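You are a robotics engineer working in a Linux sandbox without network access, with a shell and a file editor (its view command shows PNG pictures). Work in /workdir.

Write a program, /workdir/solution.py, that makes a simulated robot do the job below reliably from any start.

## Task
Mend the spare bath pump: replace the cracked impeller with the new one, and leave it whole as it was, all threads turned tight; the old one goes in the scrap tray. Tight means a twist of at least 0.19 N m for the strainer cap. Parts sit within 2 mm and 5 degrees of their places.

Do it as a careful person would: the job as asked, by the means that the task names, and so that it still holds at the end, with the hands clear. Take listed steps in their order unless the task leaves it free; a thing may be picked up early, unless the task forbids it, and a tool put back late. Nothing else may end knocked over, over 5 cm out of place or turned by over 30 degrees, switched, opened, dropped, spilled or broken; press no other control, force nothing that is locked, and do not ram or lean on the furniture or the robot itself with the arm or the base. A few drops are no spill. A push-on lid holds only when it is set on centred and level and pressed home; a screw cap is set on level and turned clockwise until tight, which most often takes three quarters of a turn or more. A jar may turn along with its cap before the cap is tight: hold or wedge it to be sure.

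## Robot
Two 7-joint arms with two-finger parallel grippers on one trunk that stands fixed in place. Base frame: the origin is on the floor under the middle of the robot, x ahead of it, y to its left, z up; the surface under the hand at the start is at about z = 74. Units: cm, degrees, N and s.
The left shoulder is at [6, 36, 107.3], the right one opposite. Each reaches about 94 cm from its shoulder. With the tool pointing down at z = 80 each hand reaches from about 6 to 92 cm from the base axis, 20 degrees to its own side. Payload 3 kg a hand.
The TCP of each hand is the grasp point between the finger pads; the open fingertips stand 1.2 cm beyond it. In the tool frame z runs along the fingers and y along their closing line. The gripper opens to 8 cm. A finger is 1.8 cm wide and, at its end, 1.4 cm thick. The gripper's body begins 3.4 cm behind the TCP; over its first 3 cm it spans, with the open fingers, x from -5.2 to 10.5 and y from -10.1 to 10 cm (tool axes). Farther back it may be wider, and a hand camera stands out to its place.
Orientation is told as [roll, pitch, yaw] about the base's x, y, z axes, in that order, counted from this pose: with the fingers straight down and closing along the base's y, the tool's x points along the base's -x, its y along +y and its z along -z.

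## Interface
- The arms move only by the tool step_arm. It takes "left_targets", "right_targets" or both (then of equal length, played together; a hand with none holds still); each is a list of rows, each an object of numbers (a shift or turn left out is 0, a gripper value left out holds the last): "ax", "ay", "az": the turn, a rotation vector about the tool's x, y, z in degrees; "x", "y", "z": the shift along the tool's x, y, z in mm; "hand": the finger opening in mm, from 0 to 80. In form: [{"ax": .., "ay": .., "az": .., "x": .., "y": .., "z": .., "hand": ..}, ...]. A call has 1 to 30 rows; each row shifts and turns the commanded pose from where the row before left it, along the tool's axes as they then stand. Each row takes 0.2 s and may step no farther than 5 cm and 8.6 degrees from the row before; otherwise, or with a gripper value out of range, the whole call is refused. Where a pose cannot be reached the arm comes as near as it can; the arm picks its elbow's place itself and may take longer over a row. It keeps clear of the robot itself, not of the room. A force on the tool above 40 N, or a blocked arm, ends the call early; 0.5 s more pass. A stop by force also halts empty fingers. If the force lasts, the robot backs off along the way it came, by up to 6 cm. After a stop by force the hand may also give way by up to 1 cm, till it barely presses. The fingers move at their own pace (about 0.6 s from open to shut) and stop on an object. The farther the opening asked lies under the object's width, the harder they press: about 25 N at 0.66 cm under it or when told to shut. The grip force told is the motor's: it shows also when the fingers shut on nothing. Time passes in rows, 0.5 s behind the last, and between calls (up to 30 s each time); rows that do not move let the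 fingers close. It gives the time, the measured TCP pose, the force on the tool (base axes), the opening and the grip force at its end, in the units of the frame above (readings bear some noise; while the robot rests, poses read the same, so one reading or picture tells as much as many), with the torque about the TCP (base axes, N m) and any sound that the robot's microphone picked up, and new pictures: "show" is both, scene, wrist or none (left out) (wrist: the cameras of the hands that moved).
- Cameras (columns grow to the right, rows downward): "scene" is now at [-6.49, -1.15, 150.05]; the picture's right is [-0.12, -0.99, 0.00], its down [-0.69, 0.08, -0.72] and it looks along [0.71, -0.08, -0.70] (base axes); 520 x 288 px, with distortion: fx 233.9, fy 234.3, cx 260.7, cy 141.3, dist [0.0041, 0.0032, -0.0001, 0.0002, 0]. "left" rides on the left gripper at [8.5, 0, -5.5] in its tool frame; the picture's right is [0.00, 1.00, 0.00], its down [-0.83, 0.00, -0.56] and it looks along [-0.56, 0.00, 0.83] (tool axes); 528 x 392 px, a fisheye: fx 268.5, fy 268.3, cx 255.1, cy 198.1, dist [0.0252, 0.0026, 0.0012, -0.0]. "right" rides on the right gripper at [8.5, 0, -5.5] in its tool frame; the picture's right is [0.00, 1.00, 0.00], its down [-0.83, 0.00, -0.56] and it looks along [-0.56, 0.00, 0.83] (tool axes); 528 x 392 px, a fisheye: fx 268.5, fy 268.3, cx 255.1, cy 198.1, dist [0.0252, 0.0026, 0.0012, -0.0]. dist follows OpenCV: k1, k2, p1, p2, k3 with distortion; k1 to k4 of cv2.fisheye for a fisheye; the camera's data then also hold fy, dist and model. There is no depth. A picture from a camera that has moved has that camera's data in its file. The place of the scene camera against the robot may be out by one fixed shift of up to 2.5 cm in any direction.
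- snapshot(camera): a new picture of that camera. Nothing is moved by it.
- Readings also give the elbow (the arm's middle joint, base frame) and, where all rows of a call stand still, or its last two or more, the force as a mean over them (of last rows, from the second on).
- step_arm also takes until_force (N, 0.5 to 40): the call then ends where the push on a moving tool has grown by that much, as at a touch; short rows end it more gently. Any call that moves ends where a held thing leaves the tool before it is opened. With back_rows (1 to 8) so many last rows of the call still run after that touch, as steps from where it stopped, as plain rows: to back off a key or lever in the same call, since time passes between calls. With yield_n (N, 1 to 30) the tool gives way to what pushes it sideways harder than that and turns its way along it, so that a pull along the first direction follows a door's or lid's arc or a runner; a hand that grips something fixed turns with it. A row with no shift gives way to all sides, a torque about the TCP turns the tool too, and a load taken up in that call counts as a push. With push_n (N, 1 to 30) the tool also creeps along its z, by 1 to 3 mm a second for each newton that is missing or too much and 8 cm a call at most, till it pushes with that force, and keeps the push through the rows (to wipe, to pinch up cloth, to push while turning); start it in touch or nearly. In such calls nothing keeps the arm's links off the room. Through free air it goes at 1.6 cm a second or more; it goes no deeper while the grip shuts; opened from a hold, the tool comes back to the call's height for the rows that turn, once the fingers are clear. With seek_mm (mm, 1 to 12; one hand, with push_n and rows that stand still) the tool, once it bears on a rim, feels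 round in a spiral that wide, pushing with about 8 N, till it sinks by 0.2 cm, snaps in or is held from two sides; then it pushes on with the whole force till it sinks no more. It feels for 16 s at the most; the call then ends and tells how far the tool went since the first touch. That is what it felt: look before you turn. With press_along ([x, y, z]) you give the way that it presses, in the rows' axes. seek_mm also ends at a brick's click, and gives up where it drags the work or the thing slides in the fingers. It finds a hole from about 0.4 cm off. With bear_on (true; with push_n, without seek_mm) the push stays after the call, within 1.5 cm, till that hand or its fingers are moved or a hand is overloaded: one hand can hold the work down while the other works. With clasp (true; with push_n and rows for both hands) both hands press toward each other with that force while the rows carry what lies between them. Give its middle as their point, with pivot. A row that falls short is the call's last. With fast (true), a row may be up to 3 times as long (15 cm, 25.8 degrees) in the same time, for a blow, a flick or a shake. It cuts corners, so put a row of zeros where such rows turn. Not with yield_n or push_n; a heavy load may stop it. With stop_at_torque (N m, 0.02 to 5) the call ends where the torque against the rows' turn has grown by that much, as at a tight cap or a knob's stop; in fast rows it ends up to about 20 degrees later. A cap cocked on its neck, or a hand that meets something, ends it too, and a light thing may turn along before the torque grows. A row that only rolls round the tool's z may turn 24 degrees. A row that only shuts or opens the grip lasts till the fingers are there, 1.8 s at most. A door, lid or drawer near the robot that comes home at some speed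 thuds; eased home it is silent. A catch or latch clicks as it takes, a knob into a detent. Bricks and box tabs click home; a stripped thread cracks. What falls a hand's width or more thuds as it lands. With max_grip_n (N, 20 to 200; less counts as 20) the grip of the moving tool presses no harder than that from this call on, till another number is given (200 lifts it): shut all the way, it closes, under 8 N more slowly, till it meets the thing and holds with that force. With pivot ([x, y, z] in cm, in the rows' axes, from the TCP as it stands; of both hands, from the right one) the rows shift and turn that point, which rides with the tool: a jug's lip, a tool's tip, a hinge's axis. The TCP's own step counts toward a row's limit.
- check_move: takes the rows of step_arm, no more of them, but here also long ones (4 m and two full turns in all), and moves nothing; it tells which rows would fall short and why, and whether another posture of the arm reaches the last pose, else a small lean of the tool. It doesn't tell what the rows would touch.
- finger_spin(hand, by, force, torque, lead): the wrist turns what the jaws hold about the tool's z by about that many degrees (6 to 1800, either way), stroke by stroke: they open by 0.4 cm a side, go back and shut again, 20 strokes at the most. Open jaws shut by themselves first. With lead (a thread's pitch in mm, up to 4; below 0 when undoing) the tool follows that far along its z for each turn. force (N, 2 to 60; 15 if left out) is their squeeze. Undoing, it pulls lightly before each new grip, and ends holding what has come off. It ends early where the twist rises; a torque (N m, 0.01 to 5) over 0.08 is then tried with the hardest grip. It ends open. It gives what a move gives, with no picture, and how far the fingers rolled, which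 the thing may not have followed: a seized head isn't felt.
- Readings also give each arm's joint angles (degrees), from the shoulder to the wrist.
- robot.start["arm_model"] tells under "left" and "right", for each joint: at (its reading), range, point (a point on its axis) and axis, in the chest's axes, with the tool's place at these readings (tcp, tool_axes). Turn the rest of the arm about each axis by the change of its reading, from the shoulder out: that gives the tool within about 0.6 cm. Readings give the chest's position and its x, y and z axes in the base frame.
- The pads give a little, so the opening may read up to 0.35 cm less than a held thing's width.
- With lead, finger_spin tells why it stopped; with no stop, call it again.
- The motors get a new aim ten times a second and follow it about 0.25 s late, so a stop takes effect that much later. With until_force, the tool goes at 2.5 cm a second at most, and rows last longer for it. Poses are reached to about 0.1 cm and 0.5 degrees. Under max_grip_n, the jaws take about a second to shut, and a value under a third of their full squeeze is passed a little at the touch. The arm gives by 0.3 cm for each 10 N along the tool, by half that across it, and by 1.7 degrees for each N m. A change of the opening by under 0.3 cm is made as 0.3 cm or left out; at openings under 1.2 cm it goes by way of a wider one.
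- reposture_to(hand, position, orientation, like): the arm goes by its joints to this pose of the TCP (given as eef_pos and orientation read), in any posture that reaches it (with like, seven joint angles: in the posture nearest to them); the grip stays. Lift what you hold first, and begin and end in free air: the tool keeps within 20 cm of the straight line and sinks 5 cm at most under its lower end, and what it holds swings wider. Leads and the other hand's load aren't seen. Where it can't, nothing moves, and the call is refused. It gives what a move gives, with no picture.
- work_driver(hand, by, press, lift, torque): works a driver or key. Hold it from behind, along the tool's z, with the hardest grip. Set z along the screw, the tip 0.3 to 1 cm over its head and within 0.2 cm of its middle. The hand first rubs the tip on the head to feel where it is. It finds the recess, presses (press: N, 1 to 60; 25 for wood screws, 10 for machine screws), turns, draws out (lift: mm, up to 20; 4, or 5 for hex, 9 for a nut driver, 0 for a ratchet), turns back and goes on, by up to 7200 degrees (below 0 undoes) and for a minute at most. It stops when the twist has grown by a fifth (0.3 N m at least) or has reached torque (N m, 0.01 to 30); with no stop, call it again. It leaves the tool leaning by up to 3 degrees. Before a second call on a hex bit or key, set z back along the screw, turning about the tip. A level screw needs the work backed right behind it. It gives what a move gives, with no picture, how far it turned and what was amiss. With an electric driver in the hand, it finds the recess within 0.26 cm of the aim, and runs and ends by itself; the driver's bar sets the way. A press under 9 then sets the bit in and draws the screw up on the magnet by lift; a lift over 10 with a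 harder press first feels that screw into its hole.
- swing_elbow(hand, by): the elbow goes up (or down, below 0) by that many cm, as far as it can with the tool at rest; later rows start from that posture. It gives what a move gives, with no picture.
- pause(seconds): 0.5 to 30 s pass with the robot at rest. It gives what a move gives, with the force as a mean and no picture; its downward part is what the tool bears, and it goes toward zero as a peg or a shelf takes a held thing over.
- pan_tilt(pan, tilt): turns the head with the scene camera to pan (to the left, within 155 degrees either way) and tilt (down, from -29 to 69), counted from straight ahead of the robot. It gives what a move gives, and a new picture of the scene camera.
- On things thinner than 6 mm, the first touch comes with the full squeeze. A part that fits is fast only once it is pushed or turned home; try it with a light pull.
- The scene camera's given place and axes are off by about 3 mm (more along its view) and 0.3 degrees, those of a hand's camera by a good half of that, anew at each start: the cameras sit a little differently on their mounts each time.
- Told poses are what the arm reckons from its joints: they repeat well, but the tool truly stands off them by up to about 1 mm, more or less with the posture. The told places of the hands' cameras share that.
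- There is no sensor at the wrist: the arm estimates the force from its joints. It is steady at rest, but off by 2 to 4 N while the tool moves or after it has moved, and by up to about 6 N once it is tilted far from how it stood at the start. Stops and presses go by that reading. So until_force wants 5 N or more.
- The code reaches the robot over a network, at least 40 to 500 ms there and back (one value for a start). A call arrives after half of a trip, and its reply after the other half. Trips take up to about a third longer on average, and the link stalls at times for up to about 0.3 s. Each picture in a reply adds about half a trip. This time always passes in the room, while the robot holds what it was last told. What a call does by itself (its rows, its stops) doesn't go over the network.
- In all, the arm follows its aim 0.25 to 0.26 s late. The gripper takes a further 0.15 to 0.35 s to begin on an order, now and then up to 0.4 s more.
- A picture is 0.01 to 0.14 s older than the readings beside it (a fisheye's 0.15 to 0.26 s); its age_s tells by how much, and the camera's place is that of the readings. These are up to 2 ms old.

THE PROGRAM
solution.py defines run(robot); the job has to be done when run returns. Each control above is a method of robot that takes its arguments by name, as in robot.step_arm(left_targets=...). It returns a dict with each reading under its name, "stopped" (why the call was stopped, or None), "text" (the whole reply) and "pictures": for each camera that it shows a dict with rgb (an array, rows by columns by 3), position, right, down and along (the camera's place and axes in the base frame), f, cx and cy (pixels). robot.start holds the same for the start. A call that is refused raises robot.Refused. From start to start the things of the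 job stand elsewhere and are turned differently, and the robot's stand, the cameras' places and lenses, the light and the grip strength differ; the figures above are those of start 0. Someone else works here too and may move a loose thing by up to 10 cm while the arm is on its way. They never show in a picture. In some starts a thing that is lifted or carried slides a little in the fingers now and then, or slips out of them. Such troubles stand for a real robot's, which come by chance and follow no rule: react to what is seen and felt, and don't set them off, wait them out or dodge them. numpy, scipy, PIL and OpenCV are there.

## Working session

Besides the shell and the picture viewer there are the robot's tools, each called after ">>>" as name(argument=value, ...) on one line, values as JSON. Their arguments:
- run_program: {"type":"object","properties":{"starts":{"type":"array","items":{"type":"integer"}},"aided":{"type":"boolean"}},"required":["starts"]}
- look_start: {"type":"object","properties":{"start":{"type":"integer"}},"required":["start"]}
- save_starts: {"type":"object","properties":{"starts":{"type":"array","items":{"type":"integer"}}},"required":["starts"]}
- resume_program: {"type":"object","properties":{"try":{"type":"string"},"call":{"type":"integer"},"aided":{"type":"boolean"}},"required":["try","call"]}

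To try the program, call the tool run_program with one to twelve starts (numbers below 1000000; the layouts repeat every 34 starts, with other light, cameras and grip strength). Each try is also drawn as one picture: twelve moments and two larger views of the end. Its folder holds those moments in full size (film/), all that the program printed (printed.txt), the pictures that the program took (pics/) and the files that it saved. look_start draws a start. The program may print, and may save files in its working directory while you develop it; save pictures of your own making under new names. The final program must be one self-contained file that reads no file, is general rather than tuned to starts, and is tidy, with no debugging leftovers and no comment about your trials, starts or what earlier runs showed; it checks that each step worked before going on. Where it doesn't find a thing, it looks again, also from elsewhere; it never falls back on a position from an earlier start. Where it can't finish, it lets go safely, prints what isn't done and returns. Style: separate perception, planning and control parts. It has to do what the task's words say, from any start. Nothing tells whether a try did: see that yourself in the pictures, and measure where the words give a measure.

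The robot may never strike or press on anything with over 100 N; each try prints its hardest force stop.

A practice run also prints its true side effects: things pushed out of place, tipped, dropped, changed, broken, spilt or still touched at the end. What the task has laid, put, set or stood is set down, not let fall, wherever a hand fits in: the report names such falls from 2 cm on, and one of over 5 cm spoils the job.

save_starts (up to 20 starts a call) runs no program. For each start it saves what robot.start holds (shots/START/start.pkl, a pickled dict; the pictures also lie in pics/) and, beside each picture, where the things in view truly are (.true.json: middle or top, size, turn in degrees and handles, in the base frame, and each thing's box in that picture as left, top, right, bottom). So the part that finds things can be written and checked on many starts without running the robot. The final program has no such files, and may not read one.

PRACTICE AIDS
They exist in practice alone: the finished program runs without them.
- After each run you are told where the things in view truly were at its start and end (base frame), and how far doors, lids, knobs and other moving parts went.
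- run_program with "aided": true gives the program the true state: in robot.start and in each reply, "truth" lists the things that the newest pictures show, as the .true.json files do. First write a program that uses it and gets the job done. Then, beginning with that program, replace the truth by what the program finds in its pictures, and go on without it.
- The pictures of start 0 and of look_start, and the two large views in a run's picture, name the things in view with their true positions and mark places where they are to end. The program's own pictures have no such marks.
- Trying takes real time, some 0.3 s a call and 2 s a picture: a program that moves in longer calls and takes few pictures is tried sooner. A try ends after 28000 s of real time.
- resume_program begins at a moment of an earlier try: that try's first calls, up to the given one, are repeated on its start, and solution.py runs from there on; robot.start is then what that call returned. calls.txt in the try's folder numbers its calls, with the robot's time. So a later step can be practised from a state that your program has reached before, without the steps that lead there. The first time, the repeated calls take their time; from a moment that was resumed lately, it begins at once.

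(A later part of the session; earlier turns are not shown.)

```bash
cd /workdir && cat src/b_see.py
```

```text
# ======================================================================================================
# Perception
# ======================================================================================================

class View:
    """A hand camera's picture, as logarithms of the light in each colour against that of the green table."""

    def __init__(self, picture, misplacement=(0.0, 0.0)):
        self.picture = picture
        self.image_axes = np.array([picture["right"], picture["down"]]).T
        self.eye = np.array(picture["position"]) + self.image_axes @ misplacement
        light = np.log(picture["rgb"].astype(np.float32) + 10.0)
        rows, columns = np.indices(light.shape[:2])
        down, aside = rows - picture["cy"], np.abs(columns - picture["cx"])
        own_hand = (down > 140) | ((down > 50) & (aside > 80) & (aside < 100 + 1.2 * down))
        self.unhidden = (~own_hand & (np.hypot(down, aside) < 290)).astype(np.float32)
        red, blue = tints(light)
        table = (self.unhidden > 0) & (red < -0.03) & (red > -0.5) & (np.abs(blue) < 0.35)
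        if table.mean() > 0.05:
            light -= np.median(light[table][:, 1]) + np.float32([np.median(red[table]), 0, np.median(blue[table])])
        self.light = light

    def project(self, points):
        camera = self.picture
        x, y, z = ((points - self.eye) @ np.array(camera[axis]) for axis in ("right", "down", "along"))
        off_axis = np.maximum(np.hypot(x, y), 1e-9)
        angle = np.arctan2(off_axis, z)
        scale = angle * np.polyval([*camera["dist"][3::-1], 1.0], angle ** 2) / off_axis
        return (np.float32(camera["f"] * x * scale + camera["cx"]), np.float32(camera["fy"] * y * scale + camera["cy"]))

    def sample(self, points):
        """The light at a sheet of points, and whether each is in plain sight."""
        columns, rows = self.project(points)
        return (cv2.remap(self.light, columns, rows, cv2.INTER_CUBIC, borderMode=cv2.BORDER_REPLICATE),
                cv2.remap(self.unhidden, columns, rows, cv2.INTER_NEAREST))


def tints(light):
    return light[..., 0] - light[..., 1], light[..., 2] - light[..., 1]


def over(value, edge, softness=0.1):
    return np.clip(0.5 + (value - edge) / softness, 0.0, 1.0)


def looks(colour, light):
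    """How well light fits a colour, from 0 to 1."""
    red, blue = tints(light)
    if colour == "white":
        return np.clip(np.minimum(light[..., 0], light[..., 2]) + 0.1, 0.0, 0.8) / 0.8
    if colour == "red":
        return np.clip(red / 0.7, 0.0, 1.0) * over(blue, -0.22)
    if colour == "teal":
        return over(-red, 0.2, 0.2) * over(0.42, blue)
    if colour == "blue":
        return over(-red, 0.1) * over(blue, 0.36)
    if colour == "orange":
        return over(red, 0.55, 0.2) * over(-blue, 0.3, 0.2)
    if colour == "brown":
        return over(red, 0.27) * over(0.7, red, 0.2) * over(-blue, 0.03)
    if colour == "grey":
        return over(red, 0.0) * over(0.27, red) * over(blue, 0.05) * over(0.35, blue) * over(0.1, light[..., 1], 0.3)
    return np.maximum(over(-blue, 0.4) * over(red, 0.1), over(blue, 0.35) * over(red, -0.3))    # cloth


def correlate(image, kernel):
    return cv2.filter2D(np.float32(image), -1, np.float32(kernel), borderType=cv2.BORDER_CONSTANT)


def offsets(half, cell):
    steps = np.arange(-round(half / cell), round(half / cell) + 1) * cell
    return lattice(steps, steps)


class Chart:
    """What several views together show on level planes over the table."""

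    CELL = 0.4

    def __init__(self, views, low=(22.0, -72.0), high=(115.0, 72.0)):
        self.views = views
        self.grid = lattice(*(np.arange(a, b, self.CELL) for a, b in zip(low, high)))

    def colour(self, colour, z, unseen=0.0):
        total, weights = 1e-3 * unseen, 1e-3
        points = joined(self.grid, z)
        for view in self.views:
            light, seen = view.sample(points)
            weight = cv2.blur(seen, (5, 5)) * seen * ((view.eye[2] - z) / length(points - view.eye)) ** 3
            total, weights = total + weight * looks(colour, light), weights + weight
        return total / weights

    def best(self, scores, allowed):
        scores = np.where(allowed, scores, -1.0)
        index = np.unravel_index(scores.argmax(), scores.shape)
        return float(scores[index]), self.grid[index]

    def match(self, image, pattern, half, yaws, allowed):
        """The best (score, centre, yaw) for a pattern given as a function of its own two coordinates."""
        around, results = offsets(half, self.CELL), []
        for yaw in yaws:
            kernel = pattern(around @ heading(yaw), around @ heading(yaw + 90))
            results.append((*self.best(correlate(image, kernel / kernel[kernel > 0].sum()), allowed(yaw)), yaw))
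        return max(results, key=lambda result: result[0])

    def spot(self, colour, z, radius, allowed):
        disc = length(offsets(radius, self.CELL)) <= radius
        return self.best(correlate(self.colour(colour, z), disc / disc.sum()), allowed)

    def leaflet(self):
        def foot(ahead, aside):
            edge = np.clip(-ahead / self.CELL, -1, 1) * over(2.0, np.abs(ahead), self.CELL)
            return edge * (2 * over(LEAFLET_WIDTH / 2, np.abs(aside), self.CELL) - 1) * (np.abs(aside) < 25)

        def faces_the_table(yaw):
            return ((np.array([68.0, 0.0]) - self.grid) @ heading(yaw) > 0) & (np.abs(self.grid[..., 1]) < 35)

        white = self.colour("white", TABLE)
        yaws = np.concatenate([np.arange(-36, 37, 2), np.arange(144, 217, 2)])
        score, centre, yaw = self.match(white, foot, 26, yaws, faces_the_table)
        return (centre, yaw) if score > 0.08 else None

    def dish(self, colour, allowed):
        def rim(along, across):
            outside = np.maximum(np.abs(along) - DISH_SIZE[0] / 2, np.abs(across) - DISH_SIZE[1] / 2)
            kernel = np.clip(-outside / self.CELL, -1, 1) * (np.abs(outside + 0.5) < 2.5)
            return np.where(kernel > 0, kernel, kernel * kernel[kernel > 0].sum() / -kernel[kernel < 0].sum())

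        image = self.colour(colour, TABLE + 1.0, 0.4)
        score, centre, yaw = self.match(image, rim, 11, range(0, 180, 4), lambda _: allowed)
        return (centre, yaw) if score > 0.15 else None

    def heaps(self):
        cloth = cv2.morphologyEx(np.uint8(self.colour("cloth", TABLE + 2.0) > 0.4), cv2.MORPH_OPEN, np.ones((7, 7)))
        contours, _ = cv2.findContours(cloth, cv2.RETR_EXTERNAL, cv2.CHAIN_APPROX_SIMPLE)
        outlines = [cv2.approxPolyDP(cv2.convexHull(c), 2, True)[:, 0] for c in contours
                    if cv2.contourArea(c) * self.CELL ** 2 > 50]
        return [self.grid[outline[:, 1], outline[:, 0]] for outline in outlines]

    def clear_of(self, leaflet, heaps):
        """Where neither the leaflet with its pictures of the parts nor a heap of clothes shows."""
        clear = (np.abs(self.grid[..., 1]) < 55) & (self.grid[..., 0] > 35) & (self.grid[..., 0] < 98)
        if leaflet:
            away = self.grid - leaflet[0]
            ahead, aside = away @ heading(leaflet[1]), np.abs(away @ heading(leaflet[1] + 90))
            clear &= (ahead > 3.0) | (aside > LEAFLET_WIDTH / 2 + 5 - ahead)
        for outline in heaps:
            clear &= prism(outline, TABLE + 1).distance(joined(self.grid, TABLE - 2)) > 1.0
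        return clear


def read_layout(views):
    """Everything that the overview shows; what it does not show stays None."""
    chart, layout = Chart(views), Layout()
    layout.leaflet, layout.heaps = chart.leaflet(), chart.heaps()
    clear = chart.clear_of(layout.leaflet, layout.heaps)
    layout.dish, layout.tray = chart.dish("white", clear), chart.dish("red", clear)
    score, place = chart.spot("teal", TABLE + PUMP.height, 2.5, clear)
    if score > 0.2:
        layout.pump = place
    score, place = chart.spot("orange", TABLE + 1.2, 1.5, clear)
    if score > 0.2:
        layout.parts[NEW] = (place, layout.floor_at(place))
    return layout


def find_dish(view, colour, around):
    chart = Chart([view], around - 24.0, around + 24.0)
    return chart.dish(colour, length(chart.grid - around) < 12.0)


@dataclass(frozen=True)
class Shape:
    """How a round thing shows from above. Heights count from its foot."""
    rings: tuple          # (height, radius, weight) of each round edge
    colour: str = None
    patch: tuple = None   # (height, inner radius, outer radius) of where it has that colour
    spokes: tuple = None  # the same, of where its edges run outward
    least_fit: float = 0.2


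IMPELLER_RINGS = ((0.25, 1.68, 2), (3.0, 0.58, 1))
SHAPES = {
    PUMP: Shape(((11.3, 2.8, 1),), spokes=(11.6, 1.1, 2.0), least_fit=0.25),
    CAP: Shape(((4.3, 2.8, 1),), spokes=(4.6, 1.1, 2.0), least_fit=0.25),
    FILTER: Shape(((2.5, 2.22, 1),), "blue", (2.6, 0.0, 2.0)),
    COVER: Shape(((0.9, 2.35, 1), (2.6, 0.83, 1)), "grey", (0.9, 1.4, 2.2)),
    OLD: Shape(IMPELLER_RINGS, "brown", (3.0, 0.0, 0.5)),
    NEW: Shape(IMPELLER_RINGS, "orange", (1.5, 0.0, 1.2)),
}
UPSIDE_DOWN = {
    CAP: Shape(((4.6, 2.8, 1), (4.6, 2.45, 3)), "teal", (4.6, 1.0, 2.8)),
    FILTER: Shape(((2.5, 2.22, 1), (2.6, 1.3, 3)), "blue", (2.6, 1.4, 2.1)),
    COVER: Shape(((2.6, 1.87, 3), (2.6, 0.83, 1)), "grey", (2.6, 1.0, 1.8)),
}
COLOURS = {CAP: "teal", FILTER: "blue", COVER: "grey", OLD: "brown", NEW: "orange"}
NECK = Shape(((8.2, 1.83, 1), (8.2, 2.4, 1), (7.0, 2.8, 1)))
FINE = 0.06


def edge_directions(view, points):
    """Edges on a level sheet of points: complex numbers up to size 1, at twice the angle of the edge's normal."""
    light = cv2.GaussianBlur(view.sample(points)[0], (0, 0), 0.9)
    slope = cv2.Sobel(light, cv2.CV_32F, 0, 1) + 1j * cv2.Sobel(light, cv2.CV_32F, 1, 0)
    strength = np.float32((np.abs(slope) ** 2).sum(-1))
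    return (slope ** 2).sum(-1) / (cv2.dilate(strength, np.ones((5, 5))) + 0.25 ** 2)


def find_round(view, shape, foot, around, reach):
    """The centre, within `reach` of `around`, where a shape with its foot at that height fits best, and the fit."""
    nearby = offsets(3.0, FINE)
    distance, twice = length(nearby), np.exp(2j * np.radians(bearing(nearby)))
    grid = around + offsets(reach + 3.1, FINE)

    def roundness(height, zone):
        edges, kernel = edge_directions(view, joined(grid, foot + height)), twice * zone / zone.sum()
        return correlate(edges.real, kernel.real) + correlate(edges.imag, kernel.imag)

    terms = [(weight, roundness(height, np.exp(-0.5 * ((distance - radius) / 0.05) ** 2)))
             for height, radius, weight in shape.rings]
    if shape.spokes:
        height, inner, outer = shape.spokes
        terms.append((2, -roundness(height, (distance > inner) & (distance < outer))))
    fit = sum(weight * term for weight, term in terms) / sum(weight for weight, _ in terms)
    if shape.colour:
        height, inner, outer = shape.patch
        zone = (distance >= inner) & (distance < outer)
        share = correlate(looks(shape.colour, view.sample(joined(grid, foot + height))[0]), zone / zone.sum())
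        fit = fit * np.clip(share / 0.4, 0.0, 1.0)
    fit = np.where(length(grid - around) <= reach, fit, 0.0)
    i, j = np.unravel_index(fit.argmax(), fit.shape)
    if fit[i, j] <= 0:
        return around, 0.0
    peak = np.s_[i - 3:i + 4, j - 3:j + 4]
    weights = np.maximum(fit[peak] - 0.8 * fit[i, j], 0.0)
    return (grid[peak] * weights[..., None]).sum((0, 1)) / weights.sum(), float(fit[i, j])


def locate(view, shape, foot, around, reach):
    """Where a shape plainly stands, or None."""
    place, fit = find_round(view, shape, foot, around, reach)
    return place if fit > shape.least_fit else None


def outline_on_side(part, top, eye_height, nearby):
    """What a part on its side, with its top toward an azimuth, covers around its waist when seen from above."""
    tilt = math.radians(part.side_tilt)
    axis, across = joined(math.sin(tilt) * heading(top), math.cos(tilt)), joined(heading(top + 90.0), 0.0)
    rim = circle((0, 0), 1.0, 24) @ np.array([across, np.cross(axis, across)])
    cell, mask = length(nearby[0, 1] - nearby[0, 0]), np.zeros(nearby.shape[:2], np.uint8)
    for *ends, radius in part.drums:
        points = np.vstack([(end - part.waist()) * axis + radius * rim for end in ends])
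        seen = points[:, :2] * eye_height / (eye_height - points[:, 2:])
        corners = np.int32(16 * (seen - nearby[0, 0])[:, ::-1] / cell)
        cv2.fillConvexPoly(mask, cv2.convexHull(corners), 255, cv2.LINE_AA, 4)
    return cv2.GaussianBlur(np.float32(mask) / 255, (0, 0), 0.8)


def find_on_side(view, part, floor, around, reach):
    """Where the waist of a part that lies on its side is, the fit, and the way its top points."""
    z = floor + part.waist_height(part.side_tilt)
    nearby, grid = offsets(5.0, 2 * FINE), around + offsets(reach + 5.0, 2 * FINE)
    edges = edge_directions(view, joined(grid, z))
    colour, results = looks(COLOURS[part], view.sample(joined(grid, z))[0]), []
    for top in np.arange(0.0, 360.0 if len(part.drums) > 1 else 180.0, 6.0):
        inside = outline_on_side(part, top, view.eye[2] - z, nearby)
        kernel = (cv2.Sobel(inside, cv2.CV_32F, 0, 1) + 1j * cv2.Sobel(inside, cv2.CV_32F, 1, 0)) ** 2
        kernel /= np.abs(kernel).sum()
        fit = correlate(edges.real, kernel.real) + correlate(edges.imag, kernel.imag)
        fit *= np.clip(correlate(colour, inside / inside.sum()) / 0.5, 0.0, 1.0) * (length(grid - around) <= reach)
        index = np.unravel_index(fit.argmax(), fit.shape)
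        results.append((grid[index], float(fit[index]), top))
    return max(results, key=lambda result: result[1])


def find_anyhow(view, part, floor, around, reach):
    """How a part best seems to lie: (place, fit, tilt, the ways in which its top may point)."""
    place, fit, top = find_on_side(view, part, floor, around, reach)
    guesses = [(place, fit, part.side_tilt, [top] if len(part.drums) > 1 else [top, top + 180.0]),
               (*find_round(view, SHAPES[part], floor, around, reach), 0.0, [])]
    if part in UPSIDE_DOWN:
        place, fit = find_round(view, UPSIDE_DOWN[part], floor, around, reach)
        guesses.append((place, 1.3 * fit, 180.0, np.arange(0.0, 360.0, 15.0)))
    return max(guesses, key=lambda guess: guess[1])


def find_barb(views, centre):
    """The direction of the hose barb, which shows as a pale stub beside the cap, and how plainly it shows."""
    directions = np.arange(0.0, 360.0, 2.0)
    total, weights = 0.0, 0.3
    for view in views:
        strips = []
        for aside in (-1.15, -0.95, -0.25, 0.0, 0.25, 0.95, 1.15):
            places = (centre + np.linspace(3.5, 4.7, 7)[:, None] * heading(directions)[:, None]
                      + aside * heading(directions + 90)[:, None])
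            light, seen = view.sample(joined(places, BARB_HEIGHT + 0.2))
            for z in np.linspace(BARB_HEIGHT - 6.0, TABLE + PUMP.height, 12):
                on_ray = places + (view.eye[:2] - places) * (z - BARB_HEIGHT) / (view.eye[2] - BARB_HEIGHT)
                seen = seen * (length(on_ray - centre) > PUMP.radius + 0.15)
            strips.append((np.clip(tints(light)[0], -0.1, 0.3) + 0.25 * light[..., 1], seen))
        pale, seen = np.array([strip[0] for strip in strips]), np.prod([strip[1] for strip in strips], 0)
        contrast = pale[2:5].mean(0) - np.maximum(pale[:2].mean(0), pale[5:].mean(0))
        weight = seen * (20.0 / length(view.eye - joined(centre, BARB_HEIGHT))) ** 2
        total, weights = total + (weight * np.clip(contrast, -0.05, 0.3)).sum(1), weights + weight.sum(1)
    score = total / weights
    score = sum(np.roll(score, k) for k in range(-2, 3)) / 5
    return float(directions[score.argmax()]), float(score.max())


def camera_misplacement(views, places, top):
    """How far a camera sits off its told place, from where it saw one thing while turned different ways about it."""
    equations = []
    for view, place in zip(views, places):
        ray = joined(place, top) - view.eye
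        slide = view.image_axes[:2] - np.outer(ray[:2] / ray[2], view.image_axes[2])
        equations.append(np.hstack([np.eye(2), -slide]))
    solution = np.linalg.lstsq(np.vstack(equations), np.concatenate(places), rcond=None)[0]
    misfit = np.abs(np.vstack(equations) @ solution - np.concatenate(places)).max()
    return solution[2:], misfit


def find_height(view, shape, foot, around):
    """The height of a shape's foot, told by how large it shows from close by, and the fit."""
    feet = foot + np.arange(-0.6, 1.41, 0.1)
    fits = np.array([find_round(view, shape, z, around, 0.5)[1] for z in feet])
    weights = np.maximum(fits - 0.8 * fits.max(), 0.0) + 1e-9
    return float(feet @ weights / weights.sum()), float(fits.max())
```

```bash
cd /workdir && cat src/c_plan.py
```

```text
# ======================================================================================================
# Planning
# ======================================================================================================

BEVELS = np.array([(x, y, z) for x in (-1, 0, 1) for y in (-1, 0, 1) for z in (0, 1) if x or y or z], float)
BEVELS /= length(BEVELS)[:, None]


class Solid:
    """The convex hull of some points. Heights are known better than places: room above its top counts fourfold."""

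    def __init__(self, points):
        faces = np.unique(ConvexHull(points).equations[:, :3].round(4), axis=0)
        self.normals = np.vstack([faces, BEVELS]).astype(np.float32)
        self.offsets = (points @ self.normals.T).max(0).astype(np.float32)
        self.low, self.high = points.min(0), points.max(0)

    def distance(self, points, exact_heights=False):
        result = np.maximum(self.low - points, points - self.high).max(-1)
        near = result < 12.0
        result[near] = (points[near].astype(np.float32) @ self.normals.T - self.offsets).max(-1)
        return np.maximum(result, 4.0 * (points[..., 2] - self.high[2])) if exact_heights else result


class Ball:
    def __init__(self, centre, radius):
        self.centre, self.radius = centre, radius

    def distance(self, points, exact_heights=False):
        return length(points - self.centre) - self.radius


def prism(outline, top):
    return Solid(np.vstack([joined(outline, TABLE - 5.0), joined(outline, top)]))


def part_solid(part, place, floor=TABLE):
    return prism(circle(place, part.radius), floor + part.height)


def loose_solids(layout, without=None):
    return [part_solid(part.fallen(layout.fallen[part][0]) if part in layout.fallen else part, *where)
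            for part, where in layout.parts.items() if part is not without]


def pump_solids(place, barb, top=TABLE + PUMP.height):
    solids = [prism(circle(place, PUMP.radius), top)]
    if barb is not None:
        tip = place + BARB_REACH * heading(barb + np.array([-8.0, 8.0]))
        solids.append(prism(np.vstack([circle(place, 1.0), tip]), BARB_HEIGHT + 0.7))
    return solids


def dish_solids(dish, hollow):
    outer, inner = (rectangle(*dish, np.array(DISH_SIZE) + change) for change in (0.0, -0.8))
    walls = [np.vstack([outer[[k - 1, k]], inner[[k - 1, k]]]) for k in range(4)]
    return [prism(outline, DISH_RIM) for outline in (walls if hollow else [outer])]


def furniture(layout, aim=None):
    """The things that the job must leave alone. A dish counts as a block, unless the hand's aim lies in it."""
    solids = [solid for dish in (layout.dish, layout.tray) if dish
              for solid in dish_solids(dish, aim is not None and lies_in(aim, dish))]
    if layout.leaflet:
        middle, facing = layout.leaflet
        ends = [middle + side * heading(facing + 90) * LEAFLET_WIDTH / 2 for side in (-1, 1)]
        solids.append(Solid(np.array([joined(end - back * heading(facing), TABLE + height)
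                                      for end in ends for back, height in LEAFLET_PROFILE])))
    for outline in layout.heaps:
        crown = 0.65 * outline + 0.35 * outline.mean(0)
        solids.append(Solid(np.vstack([joined(outline, TABLE), joined(crown, TABLE + CLOTHES_HEIGHT)])))
    return solids


def hand_blocks():
    """Corner points, in the tool frame, of the convex blocks that make up a hand without its fingers."""
    body = [(x, y, z) for x, z in ((-2.2, -3.4), (2.2, -3.4), (3.0, -11.0), (-3.0, -11.0))
            for y in np.linspace(-10.2, 10.2, 9)]
    motor = [(x, y, z) for x in (-5.3, -3.0) for y in (-1.5, 1.5) for z in (-4.6, -7.2, -9.8)]
    camera = [(x, y, z) for x, z in ((7.5, -6.6), (9.6, -5.1), (10.8, -7.0), (8.8, -8.3), (2.8, -9.5))
              for y in (-1.2, 1.2)]
    wrist = [(x, y, z) for x, y in circle((0, 0), 4.6, 8) for z in np.linspace(-11.0, -30.0, 6)]
    plug = [(x, y, z) for x in (-2.5, 4.5) for y in (-9.0, 9.0) for z in (-11.0, -15.5)]
    return [np.array(block) for block in (body, motor, camera, wrist, plug)]


HAND_BLOCKS = hand_blocks()


def hand_points(poses, opening, load=None):
    """Points all over the hand, and over a part that it carries upright."""
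    fingers = [(x, side * (opening / 2 + out), z) for x in (-0.9, 0.9) for side in (-1, 1)
               for out, z in ((0.0, 1.2), (1.4, 1.2), (1.6, -1.0), (3.0, -3.4))]
    points = np.vstack(HAND_BLOCKS + [fingers]) @ np.swapaxes(tool_axes(poses), -1, -2)
    if load:
        rims = np.vstack([joined(circle((0, 0), load.radius), z - load.grasp) for z in (0.0, load.height)])
        points = np.concatenate([points, np.broadcast_to(rims, poses.shape[:-1] + rims.shape)], -2)
    return poses[..., None, :3] + points


def hand_solids(pose):
    return [Solid(pose[:3] + block @ tool_axes(pose).T) for block in HAND_BLOCKS]


def gap(points, solids, radii=None):
    """The least distance from each set of points (or of balls) to the solids."""
    result = np.full(points.shape[:-2], 99.0)
    for solid in solids:
        distances = solid.distance(points, True) if radii is None else solid.distance(points) - radii
        result = np.minimum(result, distances.min(-1))
    return result


def floor_gap(places, solids):
    """The room around places on the table."""
    return gap(joined(places, TABLE + 0.5)[..., None, :], solids)


class Kinematics:
    """One arm's joints and the balls that cover its links. Everything works on batches of postures."""

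    NEUTRAL = np.array([0.0, 20.0, 0.0, 100.0, 0.0, 60.0, 0.0])

    def __init__(self, name, start):
        model = start["arm_model"][name]
        chest, chest_axes = np.array(start["chest position"]), np.array(start["chest axes"])
        self.name, self.side = name, SIDE[name]
        self.zero, self.limits = np.array(model["at"]), np.array(model["range"])
        self.points = chest + np.array(model["point"]) @ chest_axes
        self.axes = np.array(model["axis"]) @ chest_axes
        self.axes /= length(self.axes)[:, None]
        self.tcp = chest + np.array(model["tcp"]) @ chest_axes
        self.tool = Rotation.from_matrix((np.array(model["tool_axes"]) @ chest_axes).T).as_matrix()

        shoulder, _, upper, elbow, wrist = self.points[:5]
        forearm = self.axes[4] * np.sign(self.axes[4] @ (wrist - elbow))
        inward = -self.side * self.axes[5]
        balls = [(2, shoulder + share * (upper - shoulder), 6.5) for share in (0.5, 0.8)]
        balls += [(3, elbow + out * self.axes[3], 6.5) for out in (-5, 5)]
        balls += [(4, wrist - back * forearm + out * inward, radius) for back, out, radius in (
            (31, 0, 6), (26, 0, 6), (21, 0, 6), (16, 4, 5), (11, 7, 4), (6, 8, 4), (0, 8, 5), (0, 0, 5.5))]
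        self.ball_links = [link for link, _, _ in balls]
        self.ball_points = [point for _, point, _ in balls]
        self.radii = np.array([radius for _, _, radius in balls])

    def chain(self, joints):
        turn, shift, links = np.eye(3), np.zeros(3), []
        for k, (axis, point) in enumerate(zip(self.axes, self.points)):
            local = Rotation.from_rotvec(np.radians(joints[:, k:k + 1] - self.zero[k]) * axis).as_matrix()
            shift = shift + (turn @ (point - local @ point)[..., None])[..., 0]
            turn = turn @ local
            links.append((turn, shift))
        return links

    def balls(self, joints):
        links = self.chain(joints)
        return np.stack([links[k][0] @ p + links[k][1] for k, p in zip(self.ball_links, self.ball_points)], 1)

    def solve(self, joints, poses, steps):
        """The least change of the joints that brings the tool to the poses, and how far off it stays."""
        goal, weight = tool_axes(poses), 20.0
        for _ in range(steps):
            links = self.chain(joints)
            turn, shift = links[-1]
            tcp = turn @ self.tcp + shift
            twist = Rotation.from_matrix(goal @ np.swapaxes(turn @ self.tool, 1, 2)).as_rotvec()
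            error = np.hstack([poses[:, :3] - tcp, weight * twist])
            jacobian = np.zeros((len(joints), 6, 7))
            for k, (turn, shift) in enumerate(links):
                axis = turn @ self.axes[k]
                jacobian[:, :3, k] = np.cross(axis, tcp - turn @ self.points[k] - shift)
                jacobian[:, 3:, k] = weight * axis
            transposed = np.swapaxes(jacobian, 1, 2)
            step = np.degrees(transposed @ np.linalg.solve(jacobian @ transposed + np.eye(6), error[..., None]))[..., 0]
            step *= np.minimum(1.0, 20.0 / (np.abs(step).max(1, keepdims=True) + 1e-9))
            joints = np.clip(joints + step, *self.limits.T)
        return joints, length(error)

    def postures(self, poses):
        """Elbow-up postures for the poses, and by how many degrees each keeps off joint ends, a stretched elbow
        and a stretched wrist."""
        joints = np.tile(self.NEUTRAL, (len(poses), 1))
        origin = joined((60.0, 36.0 * self.side), 96.0, 0.0, 0.0)
        for share in np.linspace(0.125, 1.0, 8):
            joints, _ = self.solve(joints, origin + share * (poses - origin), 2)
        joints, error = self.solve(joints, poses, 4)
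        ends = np.minimum(joints - self.limits[:, 0], self.limits[:, 1] - joints).min(1)
        return joints, np.where(error < 0.1, np.min([ends - 4.0, joints[:, 3] - 38.0, joints[:, 5] - 2.0], 0), -20.0)

    def solids(self, pose, joints=None):
        """This arm as an obstacle for the other one."""
        joints = self.postures(pose[None])[0] if joints is None else np.array([joints], float)
        return hand_solids(pose) + [Ball(centre, radius) for centre, radius in zip(self.balls(joints)[0], self.radii)]

    def merit(self, poses, opening, solids, load=None):
        """One figure for each pose, in cm of clearance: 3 at best, and below 0 where the pose is of no use."""
        flat = poses.reshape(-1, 5)
        result = np.minimum(gap(hand_points(flat, opening, load), solids), 3.0)
        free = result > 0
        if free.any():
            joints, ease = self.postures(flat[free])
            links = gap(self.balls(joints), solids, self.radii) - 1.0
            result[free] = np.minimum(result[free], np.minimum(links, ease / 5.0))
        return result.reshape(poses.shape[:-1])


def rest_pose(name):
    return joined((52.0, 40.0 * SIDE[name]), TRAVEL, 0.0, 0.0)


def raised(pose, by=HOVER):
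    return at_height(pose, pose[..., 2] + by)


def backed_off(pose, by=4.0):
    return pose + joined(by * heading(pose[..., 3]), 0.0, 0.0, 0.0)


def azimuths(arm, step=15.0):
    return arm.side * np.arange(-195.0, 126.0, step)


def remoteness(arm, places):
    """By how far places lie outside the part of the table where a thing stays within reach if it gets shifted."""
    return np.maximum(length(joined(np.abs(places), TABLE + 2.0) - np.abs(arm.points[0])) - 80.0, 0.0)


def pick_best(options, merits, costs, least=0.2):
    """The option with the best merit for its cost, and that merit; None if there is no usable one."""
    scores = np.where(merits > least, merits - costs, -np.inf)
    if not scores.size or np.isinf(scores.max()):
        return None, 0.0
    index = np.unravel_index(scores.argmax(), scores.shape)
    return options[index], float(merits[index])


def plan_reach(arm, part, place, floor, solids, azimuth_now=None, insistence=0.005):
    """The pose in which an arm best takes or leaves a part that stands at a place."""
    poses = joined(place, floor + part.grasp, azimuths(arm), WORK_LEAN)
    wanted = 90.0 * arm.side if azimuth_now is None else azimuth_now
    merits = arm.merit(np.stack([poses, raised(poses)]), part.opening, solids).min(0)
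    return pick_best(poses, merits, insistence * np.abs(poses[:, 3] - wanted))


def plan_tipping(arm, part, place, floor, tops, solids):
    """How to bring a fallen part nearer to upright: the pose in which to grasp it, with the lean at which to set it
    down as a sixth figure, and the merit. `tops` are the ways in which its top may be taken to point."""
    low, high = LEAN_LIMITS
    options = np.array([[*place, floor + part.grasp, arm.side * (wrap(arm.side * (top + turn) + 40.0) - 40.0), first, last]
                        for top in tops for turn, last in ((0.0, low), (180.0, high))
                        for first in np.linspace(low, high, 7)])
    poses = options[:, :5]
    merits = arm.merit(np.stack([poses, raised(poses)]), part.opening, solids).min(0)
    return pick_best(options, merits, -0.15 * np.abs(options[:, 5] - options[:, 4]))


def plan_overhead(arm, place, height, solids, azimuth_now):
    """A pose with the camera straight above a place."""
    poses = joined(place, height, azimuths(arm)[:, None], np.array([WORK_LEAN, WORK_LEAN / 2]))
    poses[..., :3] -= tool_axes(poses) @ CAMERA_IN_TOOL
    costs = 0.005 * np.abs(poses[..., 3] - azimuth_now) + 0.03 * (WORK_LEAN - poses[..., 4])
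    return pick_best(poses, arm.merit(poses, 8.0, solids), costs)


def free_places(part, near, solids):
    places = near + offsets(30.0, 2.0).reshape(-1, 2)
    places = places[(np.abs(places[:, 0] - 65.0) < 25.0) & (np.abs(places[:, 1]) < 45.0)]
    return places[floor_gap(places, solids) > part.radius + 2.5]


def pick_spot(arm, part, places, near, azimuth, lean, solids, limit=2.2, caution=0.25):
    """The best pose for leaving a part at one of the places, and its merit, which counts up to a `limit` that may
    differ by place. `caution` is the merit to give up for each cm that a place is too remote."""
    poses = joined(places[:, None], TABLE + part.grasp, arm.side * np.arange(-30.0, 121.0, 30.0), lean)
    merits = np.minimum(arm.merit(poses, part.opening, solids), np.reshape(limit, (-1, 1)))
    costs = 0.06 * length(places - near) + caution * remoteness(arm, places)
    return pick_best(poses, merits, costs[:, None] + 0.004 * np.abs(poses[..., 3] - azimuth), 0.8)


def plan_tipping_spot(arm, part, near, azimuth, lean, solids):
    """Where to set a fallen part down at a lean, if possible with room all round for the next stage."""
    places = free_places(part, near, solids)
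    return pick_spot(arm, part, places, near, azimuth, lean, solids, np.clip(0.25 * floor_gap(places, solids), 1.0, 3.0))


def plan_spot(arm, part, near, azimuth, solids, keep_free=(), partner=None, merit_alone=0.0, caution=0.25):
    """The pose in which to stand a part on the table, and its merit.

    The part stays out of the way of the hand at the poses `keep_free`. `partner` is another arm, with its
    obstacles, that should reach the spot too: a spot that it does not reach has `merit_alone` at best."""
    places = free_places(part, near, solids)
    for pose in keep_free:
        top = joined(places[:, None] + circle((0, 0), part.radius), TABLE + part.height)
        places = places[(gap(top, hand_solids(pose)) > 1.5) & (length(places - pose[:2]) > part.radius + 5.0)]
    limit = 2.2
    if partner:
        other, obstacles = partner
        sides = other.side * np.array([-180.0, -150.0, 60.0, 90.0, 120.0])
        reaches = joined(places[:, None], TABLE + part.grasp, sides, WORK_LEAN)
        limit = np.clip(other.merit(reaches, part.opening, obstacles).max(1), merit_alone, limit)
        places, limit = places[limit > 0], limit[limit > 0]
    return pick_spot(arm, part, places, near, azimuth, WORK_LEAN, solids, limit, caution)


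def plan_transfer(arms, origin, goal, turn, solids):
    """An arm and the pose in which it grasps the pump by the cap to shift it to `goal` and turn it by `turn`."""
    best, best_score = None, -np.inf
    for arm in arms:
        poses = joined(origin, TABLE + PUMP.grasp, azimuths(arm)[:, None], np.array([0.0, 16.0, WORK_LEAN]))
        change = joined(goal - origin, 0.0, turn, 0.0)
        sweep = [poses + share * change for share in np.linspace(0, 1, 6)] + [raised(poses), raised(poses + change)]
        merits = arm.merit(np.stack(sweep), PUMP.opening, solids).min(0)
        pose, merit = pick_best(poses, merits, 0.002 * np.abs(poses[..., 3] + turn / 2), 0.8)
        if pose is not None and merit > best_score:
            best, best_score = (arm.name, pose), merit
    return best


@dataclass
class Station:
    """Where the pump is worked on, and from which sides."""
    holder: str
    place: np.ndarray
    hold_azimuth: float
    work_azimuth: float
    spots: dict = None

    @property
    def worker(self):
        return OTHER[self.holder]

    def hold_pose(self, place):
        return backed_off(joined(place, HOLD_HEIGHT, self.hold_azimuth, HOLD_LEAN), 0.3)

    def barb_error(self, barb):
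        return wrap(self.hold_azimuth + 180.0 - barb)

    def suits(self, place, barb):
        return length(place - self.place) < 1.2 and abs(self.barb_error(barb)) < 30.0


def rank_stations(arms, layout):
    """Usable stations with their scores, best first. The pump must get there in a straight line over bare table."""
    solids = furniture(layout) + loose_solids(layout)
    places = layout.pump + offsets(24.0, 2.0).reshape(-1, 2)
    places = places[(np.abs(places[:, 0] - 64.0) < 18.0) & (np.abs(places[:, 1]) < 22.0)]
    way = layout.pump + np.linspace(0.1, 1.0, 10)[:, None, None] * (places - layout.pump)
    room = floor_gap(way, solids)
    places = places[(room.min(0) > min(4.0, floor_gap(layout.pump[None], solids)[0] - 0.1)) & (room[-1] > 5.0)]
    ranked = []
    for name, holder in arms.items():
        worker = arms[OTHER[name]]
        holds = joined(places[:, None], HOLD_HEIGHT, holder.side * np.arange(70.0, 121.0, 10.0), HOLD_LEAN)
        holds = holds.reshape(-1, 5)
        hold_merits = holder.merit(np.stack([holds, backed_off(holds, 4.5)]), 8.0, solids).min(0)
        holds, hold_merits = holds[hold_merits > 1.0], hold_merits[hold_merits > 1.0]
        ends = wrap(holds[:, 3:4] + 180.0) + np.array([-15.0, 0.0, 15.0]) + STROKE * np.array([-0.5, 0.5])[:, None, None]
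        work_merits = worker.merit(joined(holds[:, None, :2], TABLE + PUMP.grasp, ends, WORK_LEAN), 8.0, solids).min(0)
        for hold, hold_merit, middles, merits in zip(holds, hold_merits, ends.mean(0), work_merits):
            k = np.argmax(merits - np.array([0.1, 0.0, 0.1]))
            station = Station(name, hold[:2], hold[3], middles[k])
            score = (min(hold_merit, merits[k]) - 0.04 * length(station.place - layout.pump)
                     - 0.1 * remoteness(worker, station.place)
                     - 0.003 * abs(station.barb_error(layout.barb)) + 0.8 * station.suits(layout.pump, layout.barb))
            if merits[k] > 1.0:
                ranked.append((score, station))
    return sorted(ranked, key=lambda entry: -entry[0])


def plan_spots(arms, layout, station):
    """Where the parts are laid out while the pump is held, and the worst merit among those spots.

    The new impeller gets a spot if the worker cannot reach it, the old one if the worker cannot reach the tray."""
    worker, holder = arms[station.worker], arms[station.holder]
    solids = furniture(layout) + pump_solids(station.place, station.hold_azimuth + 180.0)
    holding = holder.solids(station.hold_pose(station.place))
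    passed = []
    if plan_reach(worker, NEW, *layout.parts[NEW], solids + holding)[1] < 1.2:
        passed.append(NEW)
    else:
        solids.append(part_solid(NEW, *layout.parts[NEW]))
    if plan_reach(worker, OLD, layout.tray[0], DISH_FLOOR, solids + holding)[1] < 1.2:
        passed.append(OLD)
    for caution in (0.25, 0.0):
        spots, worst, taken = {}, 3.0, []
        for part in passed + [CAP, FILTER, COVER]:
            pose, merit = plan_spot(worker, part, station.place, station.work_azimuth, solids + taken + holding,
                                    [spots[p] for p in passed if p in spots],
                                    (holder, solids + taken) if part in passed else None, 1.7, caution)
            if pose is None:
                break
            spots[part], worst = pose, min(worst, merit, 2.0 - 0.1 * remoteness(worker, pose[:2]))
            taken.append(part_solid(part, pose[:2]))
        else:
            return spots, worst
    return None, 0.0


def plan_station(arms, layout):
    """A station with its spots, and the transfer that brings the pump there: (arm, grasp pose, turn) or None."""
    solids = furniture(layout) + loose_solids(layout)
    best, best_score, tried = None, -np.inf, []
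    for score, station in rank_stations(arms, layout):
        if score < best_score or len(tried) >= 16:
            break
        if any(station.holder == other.holder and length(station.place - other.place) < 3.0 for other in tried):
            continue
        transfer = None
        if not station.suits(layout.pump, layout.barb):
            error = station.barb_error(layout.barb)
            turn = error - np.clip(error, -15.0, 15.0)
            grasp = plan_transfer(arms.values(), layout.pump, station.place, turn, solids)
            if grasp is None:
                continue
            transfer = (*grasp, turn)
        tried.append(station)
        station.spots, merit = plan_spots(arms, layout, station)
        score -= 1.0 * max(0.0, 1.9 - merit)
        if station.spots and score > best_score:
            best, best_score = (station, transfer), score
    if best is None:
        raise Trouble("there is no room to work on the pump")
    return best


def duration(start, goal):
    """A straight move's length, or its turn, in rows."""
    change = goal - start
    return np.maximum(length(change[..., :3]) / 4.5, length(change[..., 3:]) / 8.0)


def plan_route(arm, start, goal, opening, solids, load=None):
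    """Waypoints from one pose to another. Unless the straight line is free, they are sought on a lattice of places,
    heights and turns of the hand, with as much room as can be had."""
    end_merits = arm.merit(np.stack([start, goal]), opening, solids, load)
    rooms = {}

    def room_along(a, b):
        """The least merit between two poses. Close to a cramped start or goal, less room will do."""
        if (*a, *b) not in rooms:
            poses = np.linspace(a, b, 2 + int(2.5 * duration(a, b)))
            merits = arm.merit(poses, opening, solids, load)
            for end, merit in zip((start, goal), end_merits):
                merits[merits > merit - 0.3 + 0.4 * duration(poses, end)] = 3.0
            rooms[(*a, *b)] = merits.min()
        return rooms[(*a, *b)]

    if room_along(start, goal) > 2.0:
        return [goal]
    middle, rest = (start[:2] + goal[:2]) / 2, rest_pose(arm.name)[:2]
    places = (start[:2], goal[:2], middle, (middle + rest) / 2, rest)
    heights = (start[2], goal[2], *np.arange(TRAVEL, min(start[2], goal[2]) + 1.0, -4.0))
    turns = (start[3:], goal[3:], (start[3], 0.0), (goal[3], 0.0))
    nodes = np.unique([[*place, z, *turn] for place in places for z in heights for turn in turns], axis=0)
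    first, last = (duration(nodes, end).argmin() for end in (start, goal))
    kinds_of_change = sum((nodes[:, None, part] != nodes[:, part]).any(-1) for part in (np.s_[:2], np.s_[2:3], np.s_[3:]))
    node_merits = arm.merit(nodes, opening, solids, load)
    for wanted in (2.0, 1.2, 0.4):
        usable = node_merits > np.minimum(wanted, end_merits.min() - 0.3)
        costs = np.where(usable & usable[:, None] & (kinds_of_change == 1), 1.0 + duration(nodes, nodes[:, None]), np.inf)
        while (following := dijkstra(costs, indices=last, return_predecessors=True)[1])[first] >= 0:
            path = [first]
            while path[-1] != last:
                path.append(following[path[-1]])
            cramped = [(a, b) for a, b in zip(path, path[1:]) if room_along(nodes[a], nodes[b]) < wanted]
            if not cramped:
                waypoints = [start]
                while len(path) > 1:
                    path = path[max(k for k in range(1, len(path))
                                    if room_along(waypoints[-1], nodes[path[k]]) >= wanted):]
                    waypoints.append(nodes[path[0]])
                return waypoints[1:]
            for a, b in cramped:
                costs[a, b] = costs[b, a] = np.inf
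    raise Trouble(f"the {arm.name} arm finds no free way")
```

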